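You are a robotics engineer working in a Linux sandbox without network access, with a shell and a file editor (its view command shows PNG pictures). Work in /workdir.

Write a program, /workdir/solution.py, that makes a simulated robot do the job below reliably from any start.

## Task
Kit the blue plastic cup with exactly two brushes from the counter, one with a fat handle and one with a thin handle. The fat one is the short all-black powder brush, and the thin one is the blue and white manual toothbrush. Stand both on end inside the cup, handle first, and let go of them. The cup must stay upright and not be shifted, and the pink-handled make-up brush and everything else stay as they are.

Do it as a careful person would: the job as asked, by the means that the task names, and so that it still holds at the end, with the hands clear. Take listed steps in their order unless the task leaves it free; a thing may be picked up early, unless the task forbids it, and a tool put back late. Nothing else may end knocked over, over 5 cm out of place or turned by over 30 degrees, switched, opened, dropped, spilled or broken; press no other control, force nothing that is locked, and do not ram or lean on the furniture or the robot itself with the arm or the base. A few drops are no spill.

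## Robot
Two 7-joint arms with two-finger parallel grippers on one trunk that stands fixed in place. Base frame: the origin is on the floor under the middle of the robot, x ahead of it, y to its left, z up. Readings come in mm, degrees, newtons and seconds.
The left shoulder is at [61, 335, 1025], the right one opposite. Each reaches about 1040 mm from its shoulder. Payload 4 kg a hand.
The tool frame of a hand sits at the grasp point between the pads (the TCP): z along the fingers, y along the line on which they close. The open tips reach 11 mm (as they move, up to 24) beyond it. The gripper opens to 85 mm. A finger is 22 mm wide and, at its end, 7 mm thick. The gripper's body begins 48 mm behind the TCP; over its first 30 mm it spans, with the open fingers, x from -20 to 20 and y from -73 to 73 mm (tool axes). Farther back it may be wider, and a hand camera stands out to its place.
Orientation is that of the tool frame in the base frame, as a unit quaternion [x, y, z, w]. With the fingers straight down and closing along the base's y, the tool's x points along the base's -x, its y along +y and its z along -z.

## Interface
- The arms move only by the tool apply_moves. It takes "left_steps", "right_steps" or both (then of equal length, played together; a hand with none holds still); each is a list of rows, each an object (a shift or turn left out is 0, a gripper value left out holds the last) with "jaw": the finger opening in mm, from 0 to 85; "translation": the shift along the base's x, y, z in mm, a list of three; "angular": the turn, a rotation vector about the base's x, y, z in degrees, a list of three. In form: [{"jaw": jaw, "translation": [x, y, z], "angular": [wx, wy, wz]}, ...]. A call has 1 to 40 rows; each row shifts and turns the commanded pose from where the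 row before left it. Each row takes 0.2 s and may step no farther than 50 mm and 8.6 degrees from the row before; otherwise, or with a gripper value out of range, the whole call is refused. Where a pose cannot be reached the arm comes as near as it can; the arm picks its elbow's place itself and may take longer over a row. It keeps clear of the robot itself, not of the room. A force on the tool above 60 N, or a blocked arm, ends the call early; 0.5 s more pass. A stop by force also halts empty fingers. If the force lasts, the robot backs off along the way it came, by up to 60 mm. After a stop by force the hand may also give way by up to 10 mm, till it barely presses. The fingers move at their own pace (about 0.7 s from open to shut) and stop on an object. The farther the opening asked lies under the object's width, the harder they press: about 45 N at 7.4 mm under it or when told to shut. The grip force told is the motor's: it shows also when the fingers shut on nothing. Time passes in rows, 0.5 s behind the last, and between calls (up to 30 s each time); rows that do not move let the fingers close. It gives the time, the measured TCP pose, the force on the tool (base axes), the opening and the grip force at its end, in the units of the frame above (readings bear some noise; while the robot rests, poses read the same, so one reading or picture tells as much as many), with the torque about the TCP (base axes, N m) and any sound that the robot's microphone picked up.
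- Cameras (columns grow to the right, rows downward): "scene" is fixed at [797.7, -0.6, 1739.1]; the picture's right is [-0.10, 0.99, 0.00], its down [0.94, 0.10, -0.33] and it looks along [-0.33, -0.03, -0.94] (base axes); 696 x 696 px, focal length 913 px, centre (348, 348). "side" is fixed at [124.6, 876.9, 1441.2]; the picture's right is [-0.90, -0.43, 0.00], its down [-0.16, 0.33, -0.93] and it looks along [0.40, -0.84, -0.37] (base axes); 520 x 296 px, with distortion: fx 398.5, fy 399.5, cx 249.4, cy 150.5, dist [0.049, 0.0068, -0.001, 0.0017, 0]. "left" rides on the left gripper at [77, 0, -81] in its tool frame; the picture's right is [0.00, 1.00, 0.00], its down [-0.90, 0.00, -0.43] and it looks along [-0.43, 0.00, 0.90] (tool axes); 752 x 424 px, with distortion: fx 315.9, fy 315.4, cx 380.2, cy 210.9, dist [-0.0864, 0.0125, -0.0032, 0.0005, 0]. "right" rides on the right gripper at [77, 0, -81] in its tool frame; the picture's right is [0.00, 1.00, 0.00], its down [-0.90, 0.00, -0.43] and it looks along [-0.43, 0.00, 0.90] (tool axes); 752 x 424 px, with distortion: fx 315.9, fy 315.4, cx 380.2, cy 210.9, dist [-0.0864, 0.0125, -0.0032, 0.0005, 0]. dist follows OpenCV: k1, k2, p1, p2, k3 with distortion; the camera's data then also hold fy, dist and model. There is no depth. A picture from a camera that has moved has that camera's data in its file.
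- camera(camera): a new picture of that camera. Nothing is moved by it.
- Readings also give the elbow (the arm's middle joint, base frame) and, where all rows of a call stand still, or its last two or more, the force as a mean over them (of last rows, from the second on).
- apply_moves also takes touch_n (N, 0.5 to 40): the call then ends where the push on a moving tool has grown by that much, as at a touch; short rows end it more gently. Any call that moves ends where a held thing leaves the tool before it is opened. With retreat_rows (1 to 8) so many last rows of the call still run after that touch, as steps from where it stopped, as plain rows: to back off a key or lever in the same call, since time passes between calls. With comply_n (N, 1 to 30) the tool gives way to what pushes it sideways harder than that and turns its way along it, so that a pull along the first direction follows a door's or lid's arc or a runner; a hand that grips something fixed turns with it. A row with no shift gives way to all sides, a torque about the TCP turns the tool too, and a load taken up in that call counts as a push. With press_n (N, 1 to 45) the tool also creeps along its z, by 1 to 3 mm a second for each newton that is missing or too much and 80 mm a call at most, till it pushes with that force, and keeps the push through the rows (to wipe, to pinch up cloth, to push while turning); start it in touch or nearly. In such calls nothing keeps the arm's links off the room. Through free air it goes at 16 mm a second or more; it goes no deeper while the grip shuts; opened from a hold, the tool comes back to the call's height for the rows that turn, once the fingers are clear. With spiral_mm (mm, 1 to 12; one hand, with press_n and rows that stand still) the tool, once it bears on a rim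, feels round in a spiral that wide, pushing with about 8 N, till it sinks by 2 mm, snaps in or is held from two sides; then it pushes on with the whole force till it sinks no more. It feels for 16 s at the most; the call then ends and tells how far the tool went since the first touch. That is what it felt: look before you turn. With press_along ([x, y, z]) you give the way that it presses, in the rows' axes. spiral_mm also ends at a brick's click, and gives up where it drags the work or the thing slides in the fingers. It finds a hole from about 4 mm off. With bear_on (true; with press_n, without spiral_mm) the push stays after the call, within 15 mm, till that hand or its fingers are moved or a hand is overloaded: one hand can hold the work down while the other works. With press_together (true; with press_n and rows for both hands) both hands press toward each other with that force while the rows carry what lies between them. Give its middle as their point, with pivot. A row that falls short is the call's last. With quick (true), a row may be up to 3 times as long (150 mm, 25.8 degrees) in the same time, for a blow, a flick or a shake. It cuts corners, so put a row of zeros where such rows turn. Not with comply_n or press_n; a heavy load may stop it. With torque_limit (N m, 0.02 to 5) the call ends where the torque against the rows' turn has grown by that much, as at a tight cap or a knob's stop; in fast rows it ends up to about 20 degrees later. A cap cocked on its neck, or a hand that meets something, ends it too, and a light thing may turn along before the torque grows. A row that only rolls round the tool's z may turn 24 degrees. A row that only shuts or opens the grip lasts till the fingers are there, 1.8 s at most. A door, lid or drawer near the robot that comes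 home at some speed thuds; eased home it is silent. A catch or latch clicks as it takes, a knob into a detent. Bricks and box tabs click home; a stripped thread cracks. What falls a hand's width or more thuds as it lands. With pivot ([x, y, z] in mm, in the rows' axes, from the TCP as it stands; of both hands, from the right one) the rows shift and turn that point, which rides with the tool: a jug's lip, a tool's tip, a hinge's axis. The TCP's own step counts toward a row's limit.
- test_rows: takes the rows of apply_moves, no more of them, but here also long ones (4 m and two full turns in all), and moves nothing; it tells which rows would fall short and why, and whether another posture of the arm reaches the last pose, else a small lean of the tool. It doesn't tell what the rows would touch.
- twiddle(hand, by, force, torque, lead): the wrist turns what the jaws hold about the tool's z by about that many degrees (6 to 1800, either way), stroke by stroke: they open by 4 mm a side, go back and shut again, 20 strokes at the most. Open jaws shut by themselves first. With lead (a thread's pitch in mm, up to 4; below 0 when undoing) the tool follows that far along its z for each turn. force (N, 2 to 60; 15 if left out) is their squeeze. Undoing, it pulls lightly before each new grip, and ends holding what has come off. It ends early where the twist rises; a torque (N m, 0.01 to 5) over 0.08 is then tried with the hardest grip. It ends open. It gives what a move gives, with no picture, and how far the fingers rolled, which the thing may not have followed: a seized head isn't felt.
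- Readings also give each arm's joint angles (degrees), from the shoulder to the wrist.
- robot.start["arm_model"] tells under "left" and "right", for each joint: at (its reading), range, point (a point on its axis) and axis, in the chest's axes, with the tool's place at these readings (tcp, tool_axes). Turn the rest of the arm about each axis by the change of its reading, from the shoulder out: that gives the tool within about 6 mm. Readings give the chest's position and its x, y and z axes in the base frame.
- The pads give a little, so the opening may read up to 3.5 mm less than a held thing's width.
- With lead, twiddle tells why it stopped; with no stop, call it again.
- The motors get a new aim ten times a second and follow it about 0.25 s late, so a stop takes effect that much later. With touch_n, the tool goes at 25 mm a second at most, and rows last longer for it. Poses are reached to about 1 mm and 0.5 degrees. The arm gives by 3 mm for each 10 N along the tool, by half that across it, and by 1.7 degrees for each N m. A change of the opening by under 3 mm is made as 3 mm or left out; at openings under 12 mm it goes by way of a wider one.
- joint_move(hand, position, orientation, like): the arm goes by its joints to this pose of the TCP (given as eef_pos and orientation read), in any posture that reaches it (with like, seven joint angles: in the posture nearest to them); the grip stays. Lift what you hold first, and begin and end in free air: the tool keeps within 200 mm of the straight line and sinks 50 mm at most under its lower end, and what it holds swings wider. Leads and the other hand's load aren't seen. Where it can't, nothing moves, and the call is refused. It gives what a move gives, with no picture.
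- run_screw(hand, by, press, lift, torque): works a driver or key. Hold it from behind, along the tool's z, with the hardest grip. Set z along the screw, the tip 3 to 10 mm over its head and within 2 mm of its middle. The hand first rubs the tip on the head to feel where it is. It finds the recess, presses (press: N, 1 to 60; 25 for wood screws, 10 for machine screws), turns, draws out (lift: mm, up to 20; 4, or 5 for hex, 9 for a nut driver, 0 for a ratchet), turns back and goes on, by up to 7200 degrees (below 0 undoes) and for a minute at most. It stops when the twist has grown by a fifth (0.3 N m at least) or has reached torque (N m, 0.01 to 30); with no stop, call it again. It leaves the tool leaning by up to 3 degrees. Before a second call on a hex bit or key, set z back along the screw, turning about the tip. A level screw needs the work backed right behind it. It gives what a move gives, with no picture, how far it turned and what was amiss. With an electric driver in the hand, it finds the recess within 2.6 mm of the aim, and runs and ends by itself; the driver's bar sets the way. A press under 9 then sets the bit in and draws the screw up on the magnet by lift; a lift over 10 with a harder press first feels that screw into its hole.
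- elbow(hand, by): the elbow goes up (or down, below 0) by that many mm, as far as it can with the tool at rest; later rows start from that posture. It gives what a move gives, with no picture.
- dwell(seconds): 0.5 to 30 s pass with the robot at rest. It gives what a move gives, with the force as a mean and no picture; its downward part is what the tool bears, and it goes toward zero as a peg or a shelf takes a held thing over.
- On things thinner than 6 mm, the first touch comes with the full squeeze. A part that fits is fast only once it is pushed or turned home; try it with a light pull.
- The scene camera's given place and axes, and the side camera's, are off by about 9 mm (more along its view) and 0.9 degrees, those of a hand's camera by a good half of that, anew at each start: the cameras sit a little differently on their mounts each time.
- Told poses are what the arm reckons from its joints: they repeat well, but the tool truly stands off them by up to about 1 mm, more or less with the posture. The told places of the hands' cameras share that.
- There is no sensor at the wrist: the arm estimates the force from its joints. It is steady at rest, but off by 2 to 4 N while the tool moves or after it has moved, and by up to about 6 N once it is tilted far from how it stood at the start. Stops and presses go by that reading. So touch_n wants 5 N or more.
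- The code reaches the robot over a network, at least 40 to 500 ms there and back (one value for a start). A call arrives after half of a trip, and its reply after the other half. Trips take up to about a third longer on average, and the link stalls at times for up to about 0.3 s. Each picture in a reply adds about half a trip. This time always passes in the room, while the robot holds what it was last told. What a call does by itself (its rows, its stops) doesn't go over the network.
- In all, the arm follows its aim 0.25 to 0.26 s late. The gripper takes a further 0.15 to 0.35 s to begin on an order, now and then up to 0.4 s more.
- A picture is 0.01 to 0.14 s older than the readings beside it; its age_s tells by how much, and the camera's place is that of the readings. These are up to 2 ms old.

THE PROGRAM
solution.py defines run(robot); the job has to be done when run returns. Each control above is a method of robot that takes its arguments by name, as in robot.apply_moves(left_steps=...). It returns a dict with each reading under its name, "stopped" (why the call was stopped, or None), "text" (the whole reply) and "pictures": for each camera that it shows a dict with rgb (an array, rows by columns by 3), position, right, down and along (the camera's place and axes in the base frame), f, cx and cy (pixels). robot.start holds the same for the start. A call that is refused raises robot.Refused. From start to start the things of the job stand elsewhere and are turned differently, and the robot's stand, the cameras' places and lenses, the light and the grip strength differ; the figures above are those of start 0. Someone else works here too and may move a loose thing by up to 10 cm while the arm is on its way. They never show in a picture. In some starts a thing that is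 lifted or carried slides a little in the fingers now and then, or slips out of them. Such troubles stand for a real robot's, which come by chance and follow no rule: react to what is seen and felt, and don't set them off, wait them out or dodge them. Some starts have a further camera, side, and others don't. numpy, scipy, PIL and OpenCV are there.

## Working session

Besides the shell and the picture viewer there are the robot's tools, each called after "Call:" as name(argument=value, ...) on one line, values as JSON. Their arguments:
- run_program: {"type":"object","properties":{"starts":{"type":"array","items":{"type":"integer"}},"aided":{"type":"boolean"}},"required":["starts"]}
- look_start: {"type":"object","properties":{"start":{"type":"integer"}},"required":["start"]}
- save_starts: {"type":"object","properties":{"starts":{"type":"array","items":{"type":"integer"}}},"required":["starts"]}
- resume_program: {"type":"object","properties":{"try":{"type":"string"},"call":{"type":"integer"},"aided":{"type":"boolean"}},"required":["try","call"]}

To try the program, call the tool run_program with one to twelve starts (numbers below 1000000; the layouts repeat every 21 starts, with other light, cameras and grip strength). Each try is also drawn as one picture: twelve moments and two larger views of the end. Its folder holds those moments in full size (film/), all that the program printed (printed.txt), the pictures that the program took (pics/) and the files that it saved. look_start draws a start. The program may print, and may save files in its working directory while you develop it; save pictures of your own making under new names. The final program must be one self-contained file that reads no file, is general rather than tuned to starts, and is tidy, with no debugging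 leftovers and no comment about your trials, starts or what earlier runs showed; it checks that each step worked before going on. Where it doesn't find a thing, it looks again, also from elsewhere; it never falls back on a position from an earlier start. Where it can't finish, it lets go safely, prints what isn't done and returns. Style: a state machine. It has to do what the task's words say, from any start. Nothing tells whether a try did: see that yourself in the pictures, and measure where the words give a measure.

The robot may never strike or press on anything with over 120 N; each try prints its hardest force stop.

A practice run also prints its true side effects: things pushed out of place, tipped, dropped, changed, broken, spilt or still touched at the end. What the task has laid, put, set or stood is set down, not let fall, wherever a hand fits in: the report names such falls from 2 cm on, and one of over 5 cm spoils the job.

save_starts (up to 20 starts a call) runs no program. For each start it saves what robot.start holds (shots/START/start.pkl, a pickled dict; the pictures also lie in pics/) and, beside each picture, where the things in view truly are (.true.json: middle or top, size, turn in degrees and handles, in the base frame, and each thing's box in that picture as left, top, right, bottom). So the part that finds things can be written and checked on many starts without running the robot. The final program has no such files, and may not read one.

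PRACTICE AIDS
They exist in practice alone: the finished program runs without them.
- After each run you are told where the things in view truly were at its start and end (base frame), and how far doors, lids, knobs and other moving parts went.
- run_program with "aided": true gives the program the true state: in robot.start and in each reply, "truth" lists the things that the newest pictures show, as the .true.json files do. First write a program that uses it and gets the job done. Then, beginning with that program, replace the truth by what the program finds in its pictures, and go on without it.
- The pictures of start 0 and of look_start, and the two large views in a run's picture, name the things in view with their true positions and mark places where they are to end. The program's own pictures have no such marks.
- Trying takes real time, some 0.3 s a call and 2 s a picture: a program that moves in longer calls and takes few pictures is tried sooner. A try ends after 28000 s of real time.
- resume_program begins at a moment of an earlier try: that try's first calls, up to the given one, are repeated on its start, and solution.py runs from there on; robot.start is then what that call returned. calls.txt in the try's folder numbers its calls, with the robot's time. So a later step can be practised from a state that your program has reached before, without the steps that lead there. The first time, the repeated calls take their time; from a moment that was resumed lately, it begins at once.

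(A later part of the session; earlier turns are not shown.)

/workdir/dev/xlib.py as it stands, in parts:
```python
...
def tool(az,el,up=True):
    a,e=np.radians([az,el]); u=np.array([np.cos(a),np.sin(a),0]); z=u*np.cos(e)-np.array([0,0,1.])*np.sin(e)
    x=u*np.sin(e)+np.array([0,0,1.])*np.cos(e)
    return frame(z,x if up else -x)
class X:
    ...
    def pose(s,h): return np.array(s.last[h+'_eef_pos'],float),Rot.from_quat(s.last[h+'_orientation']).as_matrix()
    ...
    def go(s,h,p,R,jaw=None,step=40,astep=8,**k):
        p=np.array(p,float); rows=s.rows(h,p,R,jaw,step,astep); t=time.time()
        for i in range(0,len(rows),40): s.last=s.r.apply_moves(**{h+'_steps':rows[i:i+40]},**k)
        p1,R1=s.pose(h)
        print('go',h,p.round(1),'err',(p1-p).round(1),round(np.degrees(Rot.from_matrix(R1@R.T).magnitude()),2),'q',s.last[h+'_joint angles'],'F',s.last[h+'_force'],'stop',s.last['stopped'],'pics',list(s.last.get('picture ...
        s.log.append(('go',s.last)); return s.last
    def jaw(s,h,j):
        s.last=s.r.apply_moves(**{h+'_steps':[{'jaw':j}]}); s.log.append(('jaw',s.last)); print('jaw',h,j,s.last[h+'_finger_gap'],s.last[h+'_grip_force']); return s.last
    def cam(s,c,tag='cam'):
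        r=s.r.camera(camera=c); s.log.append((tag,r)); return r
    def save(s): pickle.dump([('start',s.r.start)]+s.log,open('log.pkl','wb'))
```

```bash
cd /workdir; ls -R runs/003_start0; head -20 runs/003_start0/printed.txt; cat runs/003_start0/calls.txt | cut -c1-200; python3 -c "
import pickle
L=pickle.load(open('runs/003_start0/log.pkl','rb'))
print(L[2][1]['truth']); print(L[3][1]['truth']); print(L[2][1]['text'][:300])
"
```

```text
runs/003_start0:
calls.txt
film
film.png
log.pkl
pics
printed.txt
solution.py

runs/003_start0/film:
00_0s.png
01_7s.png
02_7s.png
03_13s.png
04_13s.png
05_20s.png
06_20s.png
07_26s.png
08_31s.png
09_37s.png
10_37s.png
11_37s.png

runs/003_start0/pics:
000_left.json
000_left.png
000_right.json
000_right.png
000_scene.json
000_scene.png
000_side.json
000_side.png
006_left.json
006_left.png
011_scene.json
011_scene.png
/workdir/runs/003_start0 ['.link', 'solution.py', 'printed.txt', 'pics'] ['Refused', 'start']
{'stopped': None, 'text': 'left hand would fall short: row 1, 2 (row 1: joint 6 at its end (1 is at the shoulder); short by 42.0 mm and 0.0 degrees; no clear posture reaches the last pose from here)', 'left hand would fall short': 'row 1, 2 (row 1: joint 6 at its end (1 is at the shoulder); short by 42.0 mm and 0.0 degrees; no clear posture reaches the last pose from here)', 'truth': [{'name': 'toothbrush', 'centre': [697.0, 43.0, 866.0], 'size': [14.0, 18.0, 173.0], 'yaw': -11.0, 'tilt': 89, 'foot_top_z': [857.0, 874.0]}, {'name': 'beaker', 'top': [762.0, -9.0, 864.0], 'size': [39.0, 39.0], 'yaw': 93.0}, {'name': 'powder brush', 'centre': [664.0, -170.0, 872.0], 'size': [31.0, 31.0, 127.0], 'yaw': -91.0, 'tilt': 86, 'foot_top_z': [850.0, 894.0]}, {'name': 'makeup brush', 'centre': [675.0, -78.0, 876.0], 'size': [173.0, 31.0,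 31.0], 'yaw': 0.0, 'tilt': 0, 'foot_top_z': [860.0, 891.0]}], 'pictures': {}}
{'stopped': None, 'text': 'every row is in reach', 'every row is in reach': '', 'truth': [{'name': 'toothbrush', 'centre': [697.0, 43.0, 866.0], 'size': [14.0, 18.0, 173.0], 'yaw': -11.0, 'tilt': 89, 'foot_top_z': [857.0, 874.0]}, {'name': 'beaker', 'top': [762.0, -9.0, 864.0], 'size': [39.0, 39.0], 'yaw': 93.0}, {'name': 'powder brush', 'centre': [664.0, -170.0, 872.0], 'size': [31.0, 31.0, 127.0], 'yaw': -91.0, 'tilt': 86, 'foot_top_z': [850.0, 894.0]}, {'name': 'makeup brush', 'centre': [675.0, -78.0, 876.0], 'size': [173.0, 31.0, 31.0], 'yaw': 0.0, 'tilt': 0, 'foot_top_z': [860.0, 891.0]}], 'pictures': {}}
go right [ 400. -400. 1100.] err [0.5 1.  0. ] 0.11 q [-72.0, 27.1, -91.9, 90.1, 27.2, 90.8, 160.4] F [-2.0, -0.8, 0.1] stop None pics [] t 2.6 2.1
go left [ 690.  100. 1080.] err [-0.3 -0.9  0.1] 0.28 q [17.9, 29.6, 1.3, 68.1, -8.7, 53.4, 16.6] F [1.7, -0.4, -2.5] stop None pics [] t 7.3 4.1
t: 7.3
left_eef_pos: [689.7, 99.1, 1080.1]
left_orientation: [0.933, -0.251, 0.249, 0.065]
left_force: [1.7, -0.4, -2.5]
left_moment: [-0.02, 0.2, -0.23]
left_finger_gap: 85.1
left_grip_force: 0.1
left_joint angles: [17.9, 29.6, 1.3, 68.1, -8.7, 53.4, 16.6]
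left_elbow: [259.0, 271.0, 1390.9]
right_eef_pos: [400.5, -398.9, 1100.0]
right_orientation: [-0.001, 1.0, 0.0, 0.001]
right_force: [-0.3, -0.8, 2.7]
right_moment: [-0.12, -0.24, 0.06]
right_finger_gap: 85.1
right_grip_force: 0.1
1 0.1 s test_rows
2 0.2 s test_rows
3 2.6 s apply_moves
4 7.3 s apply_moves
5 7.4 s camera
6 9.9 s apply_moves
7 11.2 s apply_moves
8 12.9 s apply_moves
9 13.0 s camera
10 14.5 s apply_moves
11 16.1 s apply_moves
12 17.5 s apply_moves
13 20.1 s apply_moves
14 25.7 s apply_moves
15 27.9 s apply_moves
16 29.1 s apply_moves
17 30.9 s apply_moves
18 36.9 s apply_moves
[{'name': 'toothbrush', 'centre': [697.0, 43.0, 866.0], 'size': [14.0, 18.0, 173.0], 'yaw': -11.0, 'tilt': 89, 'foot_top_z': [857.0, 874.0]}, {'name': 'beaker', 'top': [762.0, -9.0, 864.0], 'size': [39.0, 39.0], 'yaw': 93.0}, {'name': 'powder brush', 'centre': [664.0, -170.0, 872.0], 'size': [31.0, 31.0, 127.0], 'yaw': -91.0, 'tilt': 86, 'foot_top_z': [850.0, 894.0]}, {'name': 'plastic cup', 'centre': [762.0, -9.0, 910.0], 'size': [74.0, 72.0, 100.0], 'yaw': 93.0, 'tilt': 0, 'foot_top_z': [860.0, 960.0]}, {'name': 'makeup brush', 'centre': [675.0, -78.0, 876.0], 'size': [173.0, 31.0, 31.0], 'yaw': 0.0, 'tilt': 0, 'foot_top_z': [860.0, 891.0]}, {'name': 'nail brush', 'centre': [900.0, -30.0, 877.0], 'size': [95.0, 36.0, 34.0], 'yaw': -75.0, 'tilt': 0, 'foot_top_z': [860.0, 894.0]}, {'name': 'top vanity drawer', 'centre': [872.0, 30.0, 744.0], 'handles': [[580.0, 30.0, 761.0]], 'moves': 'slides', 'axis': [-1.0, 0.0, 0.0], 'now': 0.0, 'shut_open': [0.0, 575.0]}, {'name': 'hair dryer cord', 'centre': [1026.0, 168.0, 873.0], 'corners': [[1252.0, 125.0, 975.0], [1252.0, 125.0, 975.0], [882.0, 240.0, 863.0], [878.0, 89.0, 863.0]], 'top_z': 977.0}]
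[{'name': 'toothbrush', 'centre': [697.0, 43.0, 866.0], 'size': [14.0, 18.0, 173.0], 'yaw': -11.0, 'tilt': 89, 'foot_top_z': [857.0, 874.0]}, {'name': 'beaker', 'top': [762.0, -9.0, 864.0], 'size': [39.0, 39.0], 'yaw': 93.0}, {'name': 'powder brush', 'centre': [664.0, -170.0, 872.0], 'size': [31.0, 31.0, 127.0], 'yaw': -91.0, 'tilt': 86, 'foot_top_z': [850.0, 894.0]}, {'name': 'plastic cup', 'centre': [762.0, -9.0, 910.0], 'size': [74.0, 72.0, 100.0], 'yaw': 93.0, 'tilt': 0, 'foot_top_z': [860.0, 960.0]}, {'name': 'makeup brush', 'centre': [675.0, -78.0, 876.0], 'size': [173.0, 31.0, 31.0], 'yaw': 0.0, 'tilt': 0, 'foot_top_z': [860.0, 891.0]}, {'name': 'nail brush', 'centre': [900.0, -30.0, 877.0], 'size': [95.0, 36.0, 34.0], 'yaw': -75.0, 'tilt': 0, 'foot_top_z': [860.0, 894.0]}, {'name': 'top vanity drawer', 'centre': [872.0, 30.0, 744.0], 'handles': [[580.0, 30.0, 761.0]], 'moves': 'slides', 'axis': [-1.0, 0.0, 0.0], 'now': 0.0, 'shut_open': [0.0, 575.0]}, {'name': 'hair dryer cord', 'centre': [1026.0, 168.0, 873.0], 'corners': [[1252.0, 125.0, 975.0], [1252.0, 125.0, 975.0], [882.0, 240.0, 863.0], [878.0, 89.0, 863.0]], 'top_z': 977.0}]
t: 7.3
left_eef_pos: [689.7, 99.1, 1080.1]
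left_orientation: [0.933, -0.251, 0.249, 0.065]
left_force: [1.7, -0.4, -2.5]
left_moment: [-0.02, 0.2, -0.23]
left_finger_gap: 85.1
left_grip_force: 0.1
left_joint angles: [17.9, 29.6, 1.3, 68.1, -8.7, 53.4, 16.6]
left_elbow: [259.0, 271.0, 1390.9]
right_e
```

View /workdir/runs/003_start0/film.png

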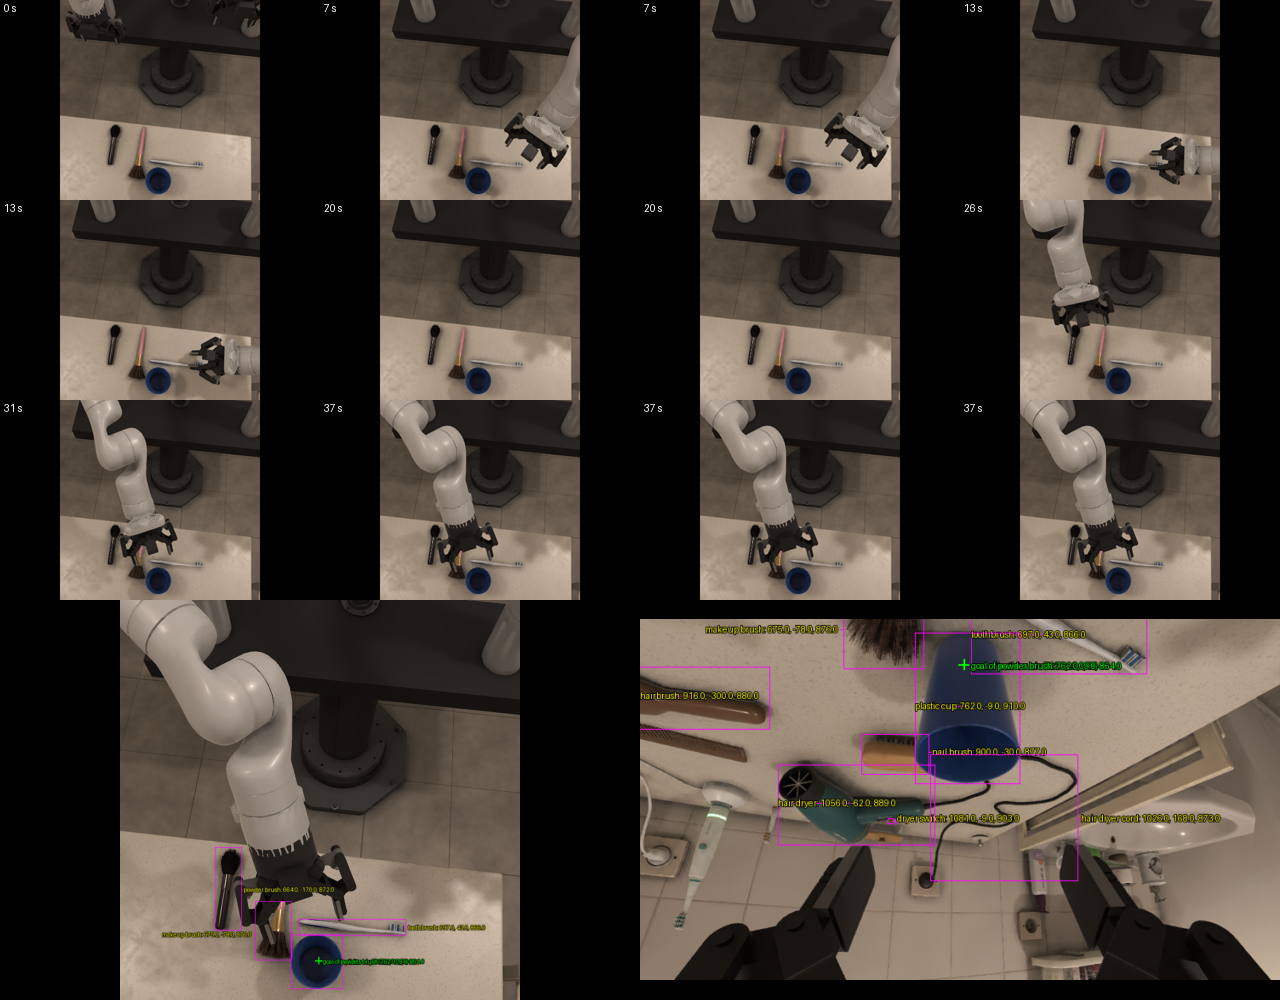

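```bash
cd /workdir; cat > dev/x2.py <<'E'
def run(robot):
    x=X(robot)
    try:
        x.go('right',[400,-400,1100],tool(0,90,False))
        x.go('left',[690,100,1080],tool(-30,60)); x.cam('left')
        x.go('left',[690,60,1030],tool(-90,50)); x.cam('left')
        x.go('left',[690,90,930],tool(-90,45)); x.cam('left')
        x.jaw('left',30); x.cam('left')
        x.jaw('left',0); x.cam('left')
        x.jaw('left',85)
        x.go('left',[690,100,1050],tool(-90,45))
        x.go('left',[550,300,1100],tool(-20,60))
        x.go('right',[640,-100,1080],tool(20,60)); x.cam('right')
        x.go('right',[620,-170,940],tool(0,45)); x.cam('right')
        x.jaw('right',35)
        R=tool(-1,45); g=np.array([664+63.5-72,-170,873.])
        p=g-R@np.array([-3,0,16.])
        x.go('right',p+[0,0,25],R); x.cam('right')
        x.go('right',p,R,step=5,touch_n=8); x.cam('right')
        x.jaw('right',0); x.cam('right')
        x.go('right',p+[0,0,60],R,step=15); x.cam('right'); x.cam('scene')
        x.go('right',[660,-170,1050],R,step=25)
        x.go('left',[640,40,1120],tool(-80,15)); x.cam('left')
        R2=tool(0,50,False)
        x.go('right',[660,-170,1030],R2); x.cam('right'); x.cam('scene'); x.cam('left');x.cam('side')
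        x.go('left',[640,10,1060],tool(-88,-10)); x.cam('left')
        x.go('left',[640,40,1120],tool(-80,15))
        x.go('right',[660,-170,1050],R)
        x.go('right',p+[0,0,25],R)
        x.go('right',p,R,step=5,touch_n=8)
        x.jaw('right',35)
        x.go('right',p+[0,0,100],R); x.cam('right')
    finally: x.save()
E
cat dev/xlib.py dev/x2.py > solution.py
cat > dev/mont.py <<'E'
import sys,cv2,numpy as np
def mont(files,out,cols=2,w=None):
    ims=[cv2.imread(f) if isinstance(f,str) else f for f in files]
    if w: ims=[cv2.resize(i,(w,int(i.shape[0]*w/i.shape[1])),interpolation=cv2.INTER_AREA) for i in ims]
    H=max(i.shape[0] for i in ims);W=max(i.shape[1] for i in ims)
    o=np.zeros((H*((len(ims)+cols-1)//cols),W*cols,3),np.uint8)
    for k,i in enumerate(ims):
        o[k//cols*H:k//cols*H+i.shape[0],k%cols*W:k%cols*W+i.shape[1]]=i
        if isinstance(files[k],str): cv2.putText(o,files[k].split('/')[-1][:-4],(k%cols*W+4,k//cols*H+18),0,0.6,(0,255,255),1)
    cv2.imwrite(out,o)
if __name__=='__main__': mont(sys.argv[4:],sys.argv[1],int(sys.argv[2]),int(sys.argv[3]))
E
```

```text
(no output)
```

Call:
run_program(starts=[0], aided=true)

```text
start 0: the program ran to its end; ended at 64 s after 45 calls; force stops 0; side effects: none; picture: runs/004_start0/film.png
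truly, at the start (base frame, mm): toothbrush middle [697.0, 43.0, 866.0], turned -11.0 degrees; beaker top [762.0, -9.0, 864.0], turned 93.0 degrees; powder brush middle [664.0, -170.0, 872.0], turned -91.0 degrees; makeup brush middle [675.0, -78.0, 876.0], turned 0.0 degrees
truly, at the end (base frame, mm): toothbrush middle [697.0, 43.0, 866.0], turned -11.0 degrees; beaker top [762.0, -9.0, 864.0], turned 93.0 degrees; powder brush middle [667.0, -171.0, 872.0], turned -92.0 degrees; makeup brush middle [675.0, -78.0, 876.0], turned 0.0 degrees; plastic cup middle [762.0, -9.0, 910.0], turned 93.0 degrees; nail brush middle [900.0, -30.0, 877.0], turned -75.0 degrees; hairbrush middle [916.0, -300.0, 880.0], turned -82.0 degrees; top vanity drawer middle [872.0, 30.0, 744.0], slid to 0.0 (shut 0.0, open 575.0); comb middle [1010.0, -320.0, 862.0], turned -95.0 degrees
truly, parts that move: top vanity drawer slides from 0 (shut) to 575 (open) mm: 0 at the start, 0 to 0 on the way, 0 at the end; second vanity drawer slides from 0 (shut) to 575 (open) mm: 0 at the start, 0 to 0 on the way, 0 at the end
 [] t 17.5 1.4
go left [ 550.  300. 1100.] err [0.2 0.2 0.2] 0.33 q [-11.1, 5.8, -7.7, 98.1, -14.6, 49.2, 30.4] F [0.6, 0.4, -2.0] stop None pics [] t 20.3 2.4
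go right [ 640. -100. 1080.] err [-0.6 -1.8  1. ] 0.28 q [2.0, 25.6, -31.5, 78.9, 22.3, 50.2, -17.6] F [-2.8, -1.2, 0.0] stop None pics [] t 25.9 4.8
go right [ 620. -170.  940.] err [0.3 0.  0. ] 0.35 q [55.7, 29.9, 43.0, 116.9, 54.5, -3.7, -80.1] F [-2.6, 2.0, 1.4] stop None pics [] t 28.4 2.1
jaw right 35 35.6 0.0
go right [ 646.3 -169.8  911.4] err [ 0.3 -0.4  0.4] 0.16 q [54.4, 36.9, 44.5, 114.0, 51.2, -8.0, -80.3] F [-1.3, 1.1, 1.9] stop None pics [] t 31.2 1.0
go right [ 646.3 -169.8  886.4] err [-0.   0.2  0.1] 0.18 q [57.2, 42.5, 49.6, 115.2, 48.9, -14.1, -81.6] F [-3.5, -0.1, 1.2] stop None pics [] t 33.2 1.7
jaw right 0 18.2 45.3
go right [ 646.3 -169.8  946.4] err [-0.3  0.7 -0.9] 0.45 q [46.7, 29.5, 31.9, 111.3, 56.6, 2.7, -80.7] F [0.1, -0.4, -1.2] stop None pics [] t 37.2 3.4
go right [ 660. -170. 1050.] err [-0.3 -0.5  0.7] 0.45 q [26.2, 19.2, 4.1, 100.0, 41.6, 23.7, -57.0] F [-1.5, 0.6, -0.5] stop None pics [] t 39.1 3.1
go left [ 640.   40. 1120.] err [0.7 0.5 0.3] 0.31 q [-19.8, 42.5, -34.4, 81.8, -63.3, 57.9, 112.2] F [-2.9, 3.2, -1.6] stop None pics [] t 41.8 4.0
go right [ 660. -170. 1030.] err [ 0.   0.  -0.5] 0.35 q [-5.2, 26.8, -39.2, 95.8, 59.8, 38.5, 113.7] F [0.3, 1.7, 0.7] stop None pics [] t 47.3 9.0
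go left [ 640.   10. 1060.] err [ 0.5 -0.9  0.2] 0.19 q [-19.3, 67.8, -42.2, 78.0, -71.6, 68.0, 136.1] F [-2.5, 3.2, -1.7] stop None pics [] t 49.6 2.3
go left [ 640.   40. 1120.] err [-0.3  0.1  0.3] 0.43 q [-19.3, 42.3, -33.5, 81.6, -63.5, 58.4, 112.4] F [-1.7, 2.4, -2.5] stop None pics [] t 51.3 2.4
go right [ 660. -170. 1050.] err [0.5 0.2 1.2] 0.11 q [26.3, 19.4, 4.3, 99.4, 39.6, 24.2, -54.9] F [-2.1, -1.5, 0.1] stop None pics [] t 56.5 8.7
go right [ 646.3 -169.8  911.4] err [-0.  -0.9  0.2] 0.23 q [55.9, 37.8, 46.9, 114.1, 55.7, -9.2, -85.4] F [-1.5, 0.4, 0.4] stop None pics [] t 58.8 3.9
go right [ 646.3 -169.8  886.4] err [ 0.8 -0.5  8.8] 0.05 q [57.0, 41.1, 49.3, 114.8, 52.2, -12.9, -84.0] F [-1.6, -0.4, 2.6] stop stopped in row 6 (right hand): the force on the tool changed by as much as was asked; the commanded pose now lies on the row's line, as far along as the tool got pics [] t 60.7 2.9
jaw right 35 34.6 0.0
go right [ 646.3 -169.8  986.4] err [-0.3  1.  -0.4] 0.05 q [39.3, 23.7, 20.7, 108.6, 51.1, 11.3, -71.5] F [-1.9, 0.6, 0.5] stop None pics [] t 63.9 1.9
```

```bash
cd /workdir; ls runs/004_start0/pics/*.png | tr '\n' ' '; F=$(ls runs/004_start0/pics/*.png | grep -v 000_ | grep -v scene | grep -v side); python3 dev/mont.py view/m.png 2 752 $(echo $F | cut -d' ' -f1-8); python3 dev/mont.py view/m2.png 2 752 $(echo $F | cut -d' ' -f9-16)
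```

```text
runs/004_start0/pics/000_left.png runs/004_start0/pics/000_right.png runs/004_start0/pics/000_scene.png runs/004_start0/pics/000_side.png runs/004_start0/pics/004_left.png runs/004_start0/pics/006_left.png runs/004_start0/pics/008_left.png runs/004_start0/pics/011_left.png runs/004_start0/pics/013_left.png runs/004_start0/pics/020_right.png runs/004_start0/pics/022_right.png runs/004_start0/pics/026_right.png runs/004_start0/pics/028_right.png runs/004_start0/pics/030_right.png runs/004_start0/pics/033_right.png runs/004_start0/pics/034_scene.png runs/004_start0/pics/037_left.png runs/004_start0/pics/040_right.png runs/004_start0/pics/041_scene.png runs/004_start0/pics/042_left.png runs/004_start0/pics/043_side.png runs/004_start0/pics/045_left.png runs/004_start0/pics/054_right.png 
```

View /workdir/view/m.png

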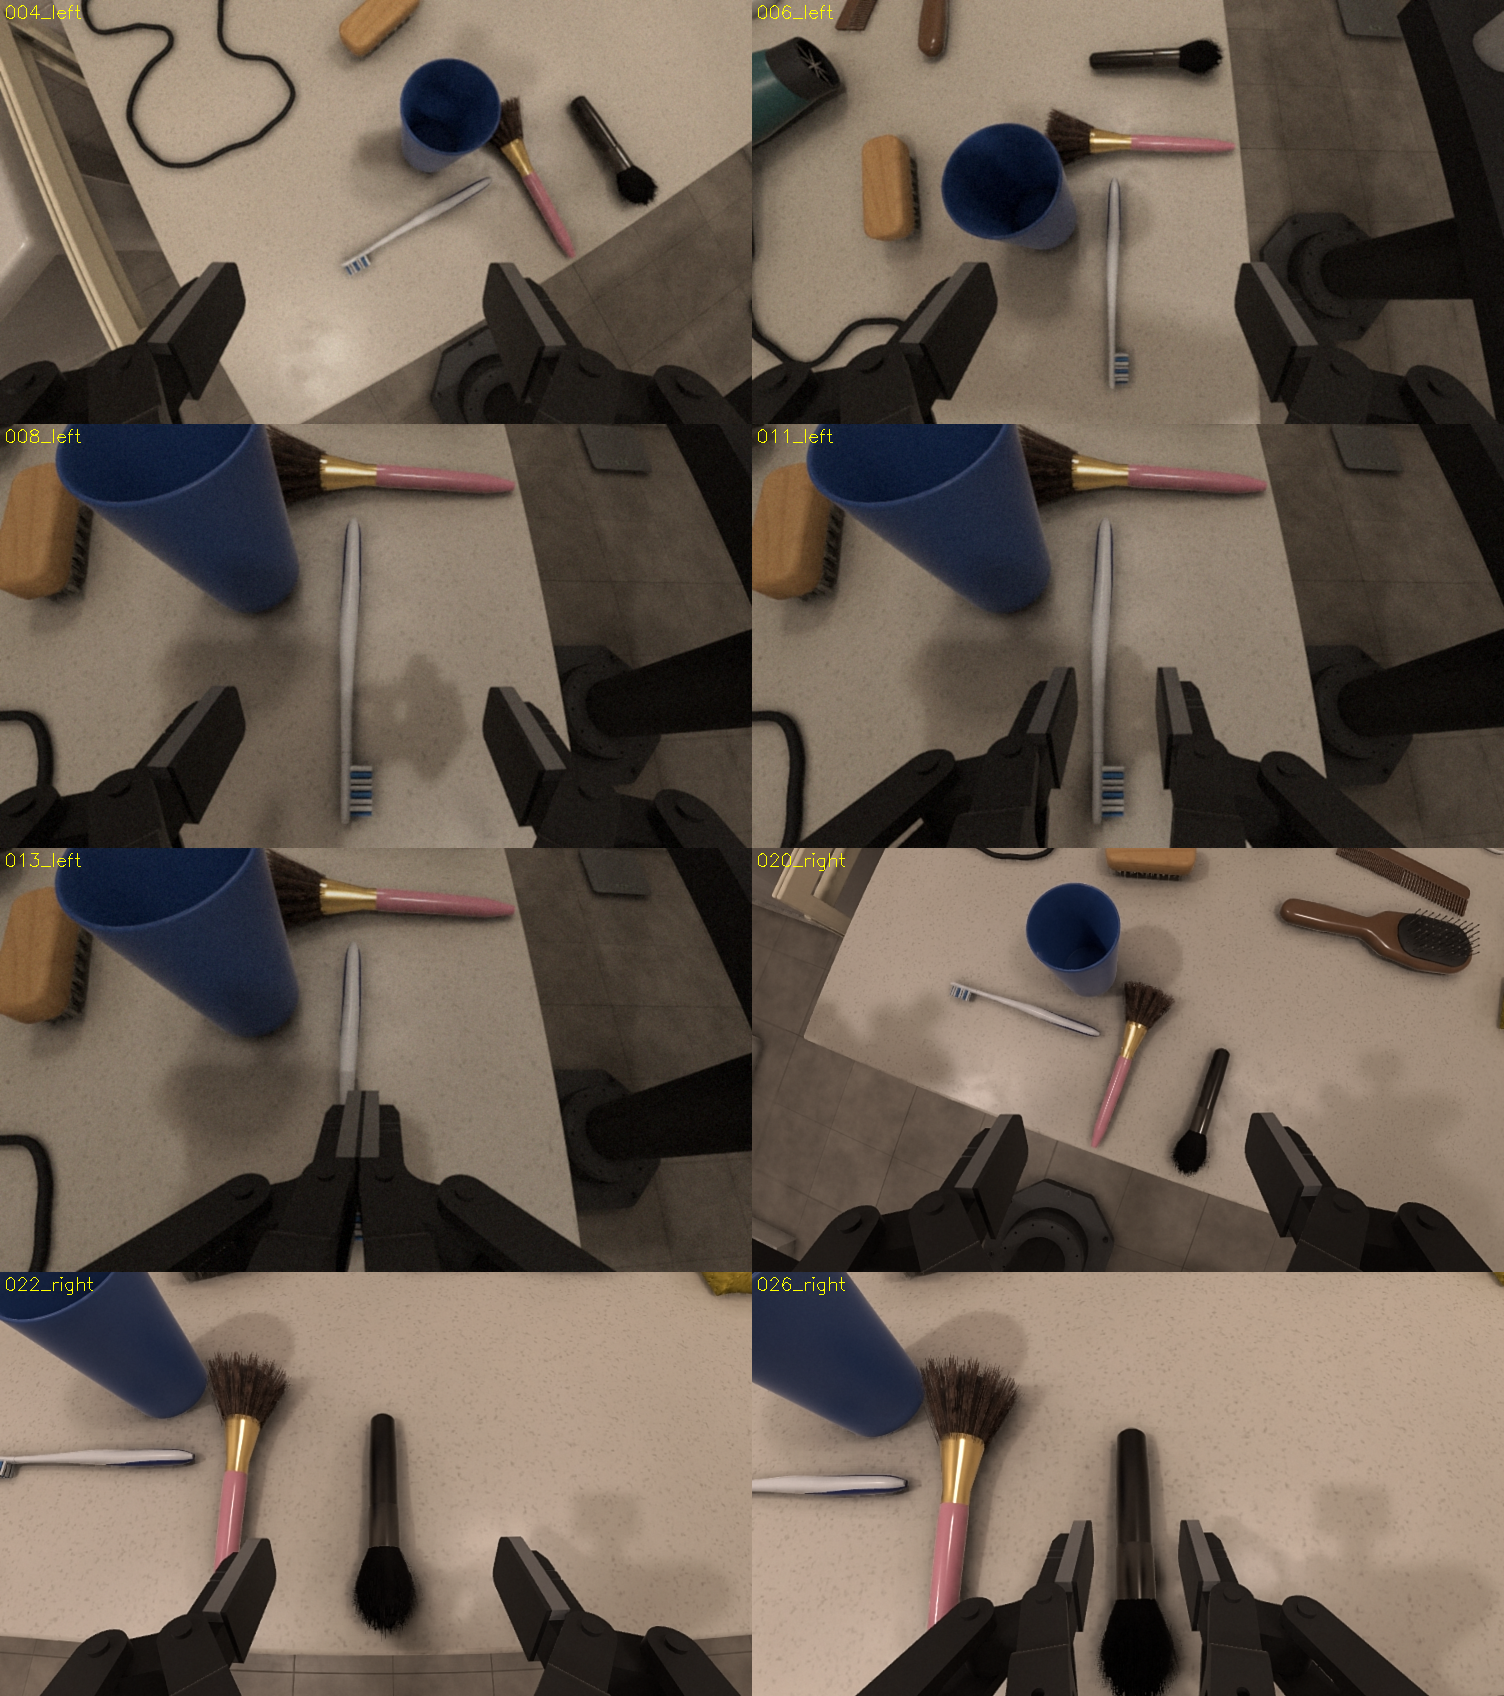

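View /workdir/view/m2.png

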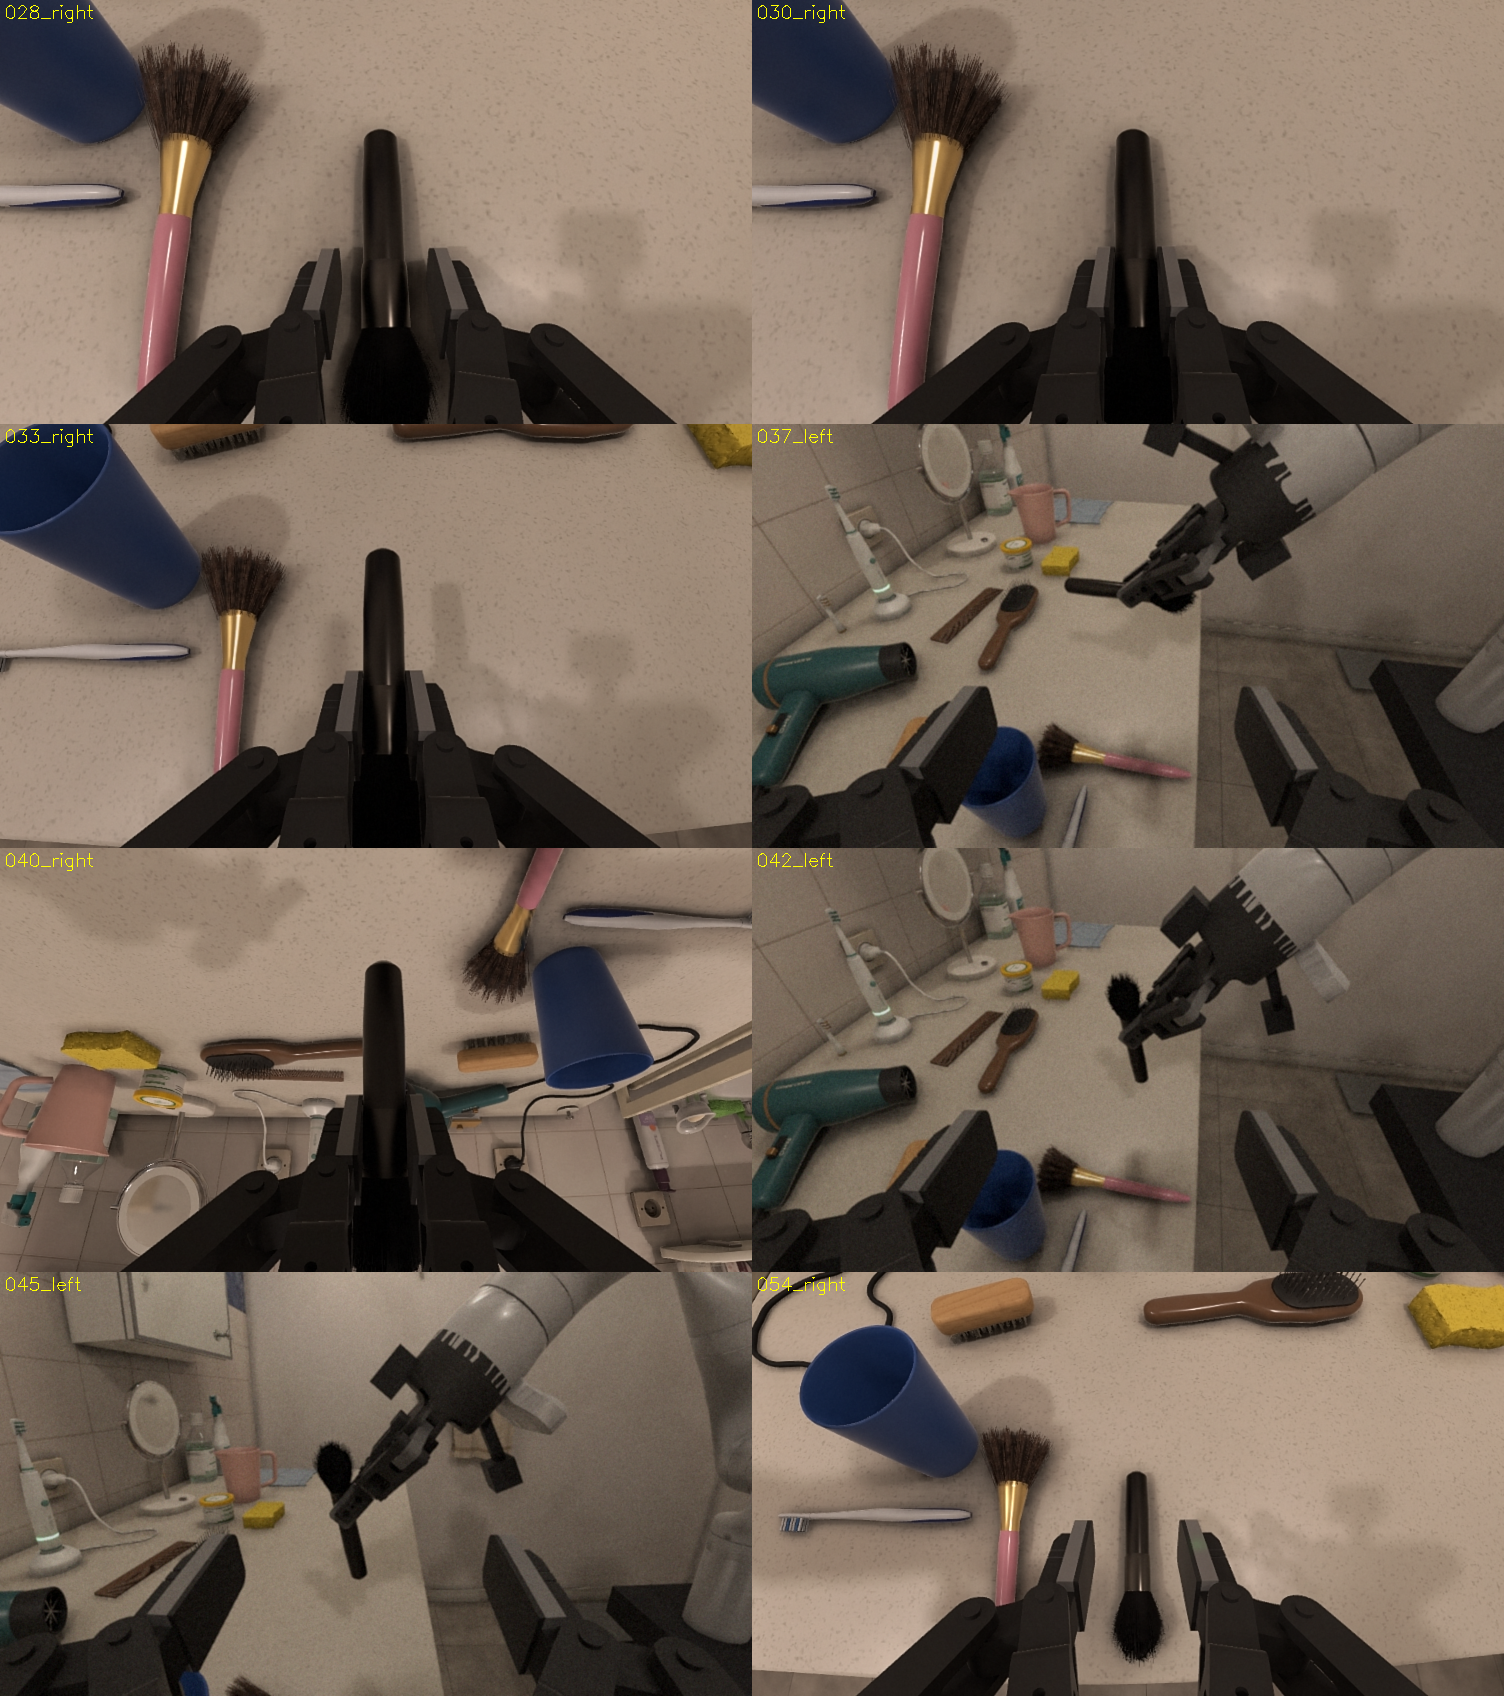

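```bash
cd /workdir; cat > dev/x3.py <<'E'
def T(x,n):
    for t in x.last.get('truth',[]):
        if t['name']==n: return t
def inhand(x,h,n,tag):
    t=T(x,n); p,R=x.pose(h)
    if t is None: print(tag,'none'); return
    print('  ',tag,'c_tool',(R.T@(np.array(t['centre'])-p)).round(1),'tilt',t['tilt'],'yaw',t['yaw'],'gap',x.last[h+'_finger_gap'],x.last[h+'_grip_force'],'t',x.last['t'])
import builtins
def run(robot):
    x=X(robot)
    pr=builtins.print
    g0=x.go
    def go(*a,**k):
        builtins.print=lambda *a,**k:None
        try: return g0(*a,**k)
        finally: builtins.print=pr
    x.go=go
    try:
        h='right';n='powder brush'
        x.go(h,[620,-170,1000],tool(0,45)); x.cam(h)
        for s,el in [(72,45),(66,45),(60,45),(72,55),(66,35),(78,70)]:
            t=T(x,n); c=np.array(t['centre']); az=t['yaw']+90
            if abs(az)>30: az=0
            u=np.array([np.cos(np.radians(az)),np.sin(np.radians(az)),0])
            R=tool(az,el); g=c+u*(63.5-s); g[2]=872.5
            e=np.radians(el)
            # lowest corner 2 mm over the counter, middle of the contact line at g
            hh=g[2]-862; a=np.array([-11,0,23.5]); 
            corner=g-np.array([0,0,hh])-u*0.5*(hh*np.tan(e)-hh/np.tan(e))*1 if el<=60 else g-np.array([0,0,hh])-u*8
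            p=corner-R@a
            print('TRY',s,el,t['centre'],t['yaw'])
            x.go(h,p+[0,0,40],R,jaw=38); x.go(h,p,R,step=8,touch_n=8); inhand(x,h,n,'open')
            x.jaw(h,0); inhand(x,h,n,'shut'); x.cam(h)
            x.go(h,p+[0,0,60],R,step=15); inhand(x,h,n,'lift'); x.cam(h)
            x.last=robot.dwell(seconds=5); inhand(x,h,n,'dwell')
            x.go(h,p+[0,0,130],R,step=25)
            x.go(h,p+[0,0,130],tool(0,90-el+4,False)); inhand(x,h,n,'upright'); x.cam(h)
            x.go(h,p+[0,0,130],R); inhand(x,h,n,'back')
            x.go(h,p+[0,0,20],R); x.go(h,p,R,step=5,touch_n=6); print('   stop',x.pose(h)[0]-p)
            x.jaw(h,38); x.go(h,p+[0,0,60],R); x.cam(h)
    finally: x.save()
E
cat dev/xlib.py dev/x3.py > solution.py
```

```text
(no output)
```

Call:
run_program(starts=[0], aided=true)

```text
start 0: the program ran to its end; ended at 190 s after 98 calls; force stops 0; side effects: none; picture: runs/005_start0/film.png
truly, at the start (base frame, mm): toothbrush middle [697.0, 43.0, 866.0], turned -11.0 degrees; beaker top [762.0, -9.0, 864.0], turned 93.0 degrees; powder brush middle [664.0, -170.0, 872.0], turned -91.0 degrees; makeup brush middle [675.0, -78.0, 876.0], turned 0.0 degrees
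truly, at the end (base frame, mm): toothbrush middle [697.0, 43.0, 866.0], turned -11.0 degrees; beaker top [762.0, -9.0, 864.0], turned 93.0 degrees; powder brush middle [679.0, -175.0, 872.0], turned -97.0 degrees; makeup brush middle [675.0, -78.0, 876.0], turned 0.0 degrees; plastic cup middle [762.0, -9.0, 910.0], turned 93.0 degrees; nail brush middle [900.0, -30.0, 877.0], turned -75.0 degrees; hairbrush middle [916.0, -300.0, 880.0], turned -82.0 degrees; top vanity drawer middle [872.0, 30.0, 744.0], slid to 0.0 (shut 0.0, open 575.0); comb middle [1010.0, -320.0, 862.0], turned -95.0 degrees; yellow sponge middle [900.0, -530.0, 873.0]; hair dryer middle [1056.0, -62.0, 889.0], turned -152.0 degrees; second vanity drawer middle [872.0, 30.0, 608.0], slid to 0.0 (shut 0.0, open 575.0)
truly, parts that move: top vanity drawer slides from 0 (shut) to 575 (open) mm: 0 at the start, 0 to 0 on the way, 0 at the end; second vanity drawer slides from 0 (shut) to 575 (open) mm: 0 at the start, 0 to 0 on the way, 0 at the end; dryer switch slides from 0 (shut) to 16 (open) mm: -0 at the start, -0 to -0 on the way, -0 at the end
2.3  0.1 18.2] tilt 86 yaw -92.0 gap 18.2 45.2 t 47.6
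   upright c_tool [-3.6 -1.1 20.9] tilt 2 yaw 81.0 gap 18.2 44.7 t 54.0
   back c_tool [-1.3  0.7 20.5] tilt 94 yaw -91.0 gap 18.2 44.8 t 59.5
   stop [ 0.33192745 -0.09571963  6.60481605]
jaw right 38 37.6 0.0
TRY 60 45 [670.0, -172.0, 872.0] -93.0
   open c_tool [-6.3 -0.4 13.8] tilt 86 yaw -93.0 gap 37.6 0.1 t 68.7
jaw right 0 18.2 44.4
   shut c_tool [-6.2  0.8 13.8] tilt 86 yaw -93.0 gap 18.2 44.4 t 70.1
   lift c_tool [-6.6  0.7 15.7] tilt 88 yaw -93.0 gap 18.2 44.9 t 71.9
   dwell c_tool [-6.   0.7 14.8] tilt 88 yaw -93.0 gap 18.2 45.0 t 77.7
   upright c_tool [-7.  -1.  17.9] tilt 4 yaw 81.0 gap 18.2 44.9 t 84.1
   back c_tool [-7.3  0.6 17.1] tilt 90 yaw -93.0 gap 18.2 45.0 t 89.5
   stop [ 0.93151808 -0.27941302  2.90481605]
jaw right 38 37.6 0.0
TRY 72 55 [673.0, -173.0, 872.0] -94.0
   open c_tool [ 5.2  0.4 22.3] tilt 86 yaw -94.0 gap 37.6 0.1 t 99.5
jaw right 0 18.2 44.7
   shut c_tool [ 4.7  0.7 23.1] tilt 86 yaw -94.0 gap 18.2 44.7 t 100.7
   lift c_tool [ 4.9  0.7 23.5] tilt 86 yaw -94.0 gap 18.2 45.0 t 102.3
   dwell c_tool [ 4.9  0.4 23.2] tilt 86 yaw -94.0 gap 18.2 44.9 t 108.1
   upright c_tool [ 5.7 -0.8 21.2] tilt 5 yaw 81.0 gap 18.2 44.7 t 114.5
   back c_tool [ 6.3  1.1 22. ] tilt 91 yaw -94.0 gap 18.2 44.9 t 119.9
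   stop [0.64916148 0.72878453 2.54058616]
jaw right 38 37.6 0.0
TRY 66 35 [674.0, -173.0, 872.0] -95.0
   open c_tool [-3.6  0.7 17. ] tilt 86 yaw -95.0 gap 37.6 0.0 t 131.2
jaw right 0 18.2 44.7
   shut c_tool [-3.7  0.7 16.9] tilt 86 yaw -95.0 gap 18.2 44.7 t 132.6
   lift c_tool [-4.2  1.  17.5] tilt 86 yaw -95.0 gap 18.2 45.2 t 134.2
   dwell c_tool [-4.   0.9 17.3] tilt 86 yaw -95.0 gap 18.2 45.3 t 140.0
   upright c_tool [ 0.1 -1.3 20.9] tilt 3 yaw 81.0 gap 18.2 44.9 t 146.8
   back c_tool [ 0.   0.6 20.4] tilt 90 yaw -95.0 gap 18.2 44.6 t 152.6
   stop [0.17483081 0.08733352 1.91028126]
jaw right 38 38.3 0.1
TRY 78 70 [680.0, -174.0, 872.0] -96.0
   open c_tool [14.1  0.8 20.9] tilt 86 yaw -96.0 gap 38.3 0.0 t 163.0
jaw right 0 18.2 44.7
   shut c_tool [14.   0.5 21.2] tilt 86 yaw -97.0 gap 18.2 44.7 t 164.6
   lift c_tool [13.9  1.1 21.1] tilt 86 yaw -97.0 gap 18.2 45.4 t 166.4
   dwell c_tool [13.8  0.4 21.5] tilt 86 yaw -97.0 gap 18.2 44.9 t 172.2
   upright c_tool [14.2 -1.1 20.4] tilt 2 yaw 80.0 gap 18.2 44.9 t 178.8
   back c_tool [14.   0.7 21. ] tilt 89 yaw -96.0 gap 18.2 45.0 t 184.4
   stop [-0.10980786 -0.11156428  0.85500183]
jaw right 38 37.6 0.0
```

```bash
cd /workdir; cat runs/005_start0/printed.txt | grep -v '^jaw'
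```

```text
TRY 72 45 [664.0, -170.0, 872.0] -91.0
   open c_tool [ 1.8 -0.3 22.5] tilt 86 yaw -91.0 gap 38.0 0.2 t 9.5
   shut c_tool [ 1.7  1.1 22.4] tilt 86 yaw -92.0 gap 18.2 45.2 t 10.7
   lift c_tool [ 1.8  0.3 22.3] tilt 86 yaw -92.0 gap 18.2 44.5 t 12.3
   dwell c_tool [ 1.9  0.3 22.6] tilt 86 yaw -92.0 gap 18.2 44.8 t 18.1
   upright c_tool [ 2.5 -0.4 22.4] tilt 2 yaw 81.0 gap 18.2 44.9 t 24.6
   back c_tool [ 4.3  0.6 20.9] tilt 96 yaw -90.0 gap 18.2 45.1 t 30.0
   stop [0.23619398 0.09739561 5.40481605]
TRY 66 45 [666.0, -171.0, 872.0] -92.0
   open c_tool [-2.2  0.4 18. ] tilt 86 yaw -92.0 gap 37.6 0.1 t 39.0
   shut c_tool [-2.9  1.1 18.3] tilt 86 yaw -92.0 gap 18.2 44.1 t 40.2
   lift c_tool [-2.2  1.1 18.3] tilt 86 yaw -92.0 gap 18.2 45.2 t 41.8
   dwell c_tool [-2.3  0.1 18.2] tilt 86 yaw -92.0 gap 18.2 45.2 t 47.6
   upright c_tool [-3.6 -1.1 20.9] tilt 2 yaw 81.0 gap 18.2 44.7 t 54.0
   back c_tool [-1.3  0.7 20.5] tilt 94 yaw -91.0 gap 18.2 44.8 t 59.5
   stop [ 0.33192745 -0.09571963  6.60481605]
TRY 60 45 [670.0, -172.0, 872.0] -93.0
   open c_tool [-6.3 -0.4 13.8] tilt 86 yaw -93.0 gap 37.6 0.1 t 68.7
   shut c_tool [-6.2  0.8 13.8] tilt 86 yaw -93.0 gap 18.2 44.4 t 70.1
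   lift c_tool [-6.6  0.7 15.7] tilt 88 yaw -93.0 gap 18.2 44.9 t 71.9
   dwell c_tool [-6.   0.7 14.8] tilt 88 yaw -93.0 gap 18.2 45.0 t 77.7
   upright c_tool [-7.  -1.  17.9] tilt 4 yaw 81.0 gap 18.2 44.9 t 84.1
   back c_tool [-7.3  0.6 17.1] tilt 90 yaw -93.0 gap 18.2 45.0 t 89.5
   stop [ 0.93151808 -0.27941302  2.90481605]
TRY 72 55 [673.0, -173.0, 872.0] -94.0
   open c_tool [ 5.2  0.4 22.3] tilt 86 yaw -94.0 gap 37.6 0.1 t 99.5
   shut c_tool [ 4.7  0.7 23.1] tilt 86 yaw -94.0 gap 18.2 44.7 t 100.7
   lift c_tool [ 4.9  0.7 23.5] tilt 86 yaw -94.0 gap 18.2 45.0 t 102.3
   dwell c_tool [ 4.9  0.4 23.2] tilt 86 yaw -94.0 gap 18.2 44.9 t 108.1
   upright c_tool [ 5.7 -0.8 21.2] tilt 5 yaw 81.0 gap 18.2 44.7 t 114.5
   back c_tool [ 6.3  1.1 22. ] tilt 91 yaw -94.0 gap 18.2 44.9 t 119.9
   stop [0.64916148 0.72878453 2.54058616]
TRY 66 35 [674.0, -173.0, 872.0] -95.0
   open c_tool [-3.6  0.7 17. ] tilt 86 yaw -95.0 gap 37.6 0.0 t 131.2
   shut c_tool [-3.7  0.7 16.9] tilt 86 yaw -95.0 gap 18.2 44.7 t 132.6
   lift c_tool [-4.2  1.  17.5] tilt 86 yaw -95.0 gap 18.2 45.2 t 134.2
   dwell c_tool [-4.   0.9 17.3] tilt 86 yaw -95.0 gap 18.2 45.3 t 140.0
   upright c_tool [ 0.1 -1.3 20.9] tilt 3 yaw 81.0 gap 18.2 44.9 t 146.8
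   back c_tool [ 0.   0.6 20.4] tilt 90 yaw -95.0 gap 18.2 44.6 t 152.6
   stop [0.17483081 0.08733352 1.91028126]
TRY 78 70 [680.0, -174.0, 872.0] -96.0
   open c_tool [14.1  0.8 20.9] tilt 86 yaw -96.0 gap 38.3 0.0 t 163.0
   shut c_tool [14.   0.5 21.2] tilt 86 yaw -97.0 gap 18.2 44.7 t 164.6
   lift c_tool [13.9  1.1 21.1] tilt 86 yaw -97.0 gap 18.2 45.4 t 166.4
   dwell c_tool [13.8  0.4 21.5] tilt 86 yaw -97.0 gap 18.2 44.9 t 172.2
   upright c_tool [14.2 -1.1 20.4] tilt 2 yaw 80.0 gap 18.2 44.9 t 178.8
   back c_tool [14.   0.7 21. ] tilt 89 yaw -96.0 gap 18.2 45.0 t 184.4
   stop [-0.10980786 -0.11156428  0.85500183]
```

```bash
cd /workdir; python3 - <<'E'
s=open('dev/x3.py').read()
s=s.replace("[(72,45),(66,45),(60,45),(72,55),(66,35),(78,70)]","[(72,45),(76,35)]")
s=s.replace("    finally: x.save()","""        x.go(h,[500,-300,1100],tool(0,60))
        h='left';n='toothbrush'
        x.go(h,[690,100,1030],tool(-90,50)); x.cam(h)
        for s,el in [(110,45),(125,45),(95,60)]:
            t=T(x,n); c=np.array(t['centre']); az=-90
            u=np.array([np.cos(np.radians(az)),np.sin(np.radians(az)),0])
            R=tool(az,el); g=c+u*(86.5-s)+[1,0,0]; g[2]=866
            e=np.radians(el)
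            hh=g[2]-861.5; a=np.array([-11,0,24]); 
            corner=g-np.array([0,0,hh])-u*0.5*(hh*np.tan(e)-hh/np.tan(e))
            p=corner-R@a
            print('TRY',s,el,t['centre'],t['yaw'])
            x.go(h,p+[0,0,40],R,jaw=26); x.go(h,p,R,step=8,touch_n=8); inhand(x,h,n,'open'); print('   stop',x.pose(h)[0]-p)
            x.jaw(h,0); inhand(x,h,n,'shut'); x.cam(h)
            x.go(h,p+[0,0,60],R,step=15); inhand(x,h,n,'lift'); x.cam(h)
            p2=p+[-30,100,200]
            x.go(h,p2,R,step=25)
            x.go(h,p2,tool(-60,90-el,False)); inhand(x,h,n,'upright'); x.cam(h)
            x.go(h,p2,R); inhand(x,h,n,'back')
            x.go(h,p+[0,0,40],R); x.go(h,p,R,step=5,touch_n=6); print('   stop',x.pose(h)[0]-p)
            x.jaw(h,26); x.go(h,p+[0,0,60],R); x.cam(h)
    finally: x.save()""")
open('dev/x4.py','w').write(s)
E
cat dev/xlib.py dev/x4.py > solution.py
```

```text
(no output)
```

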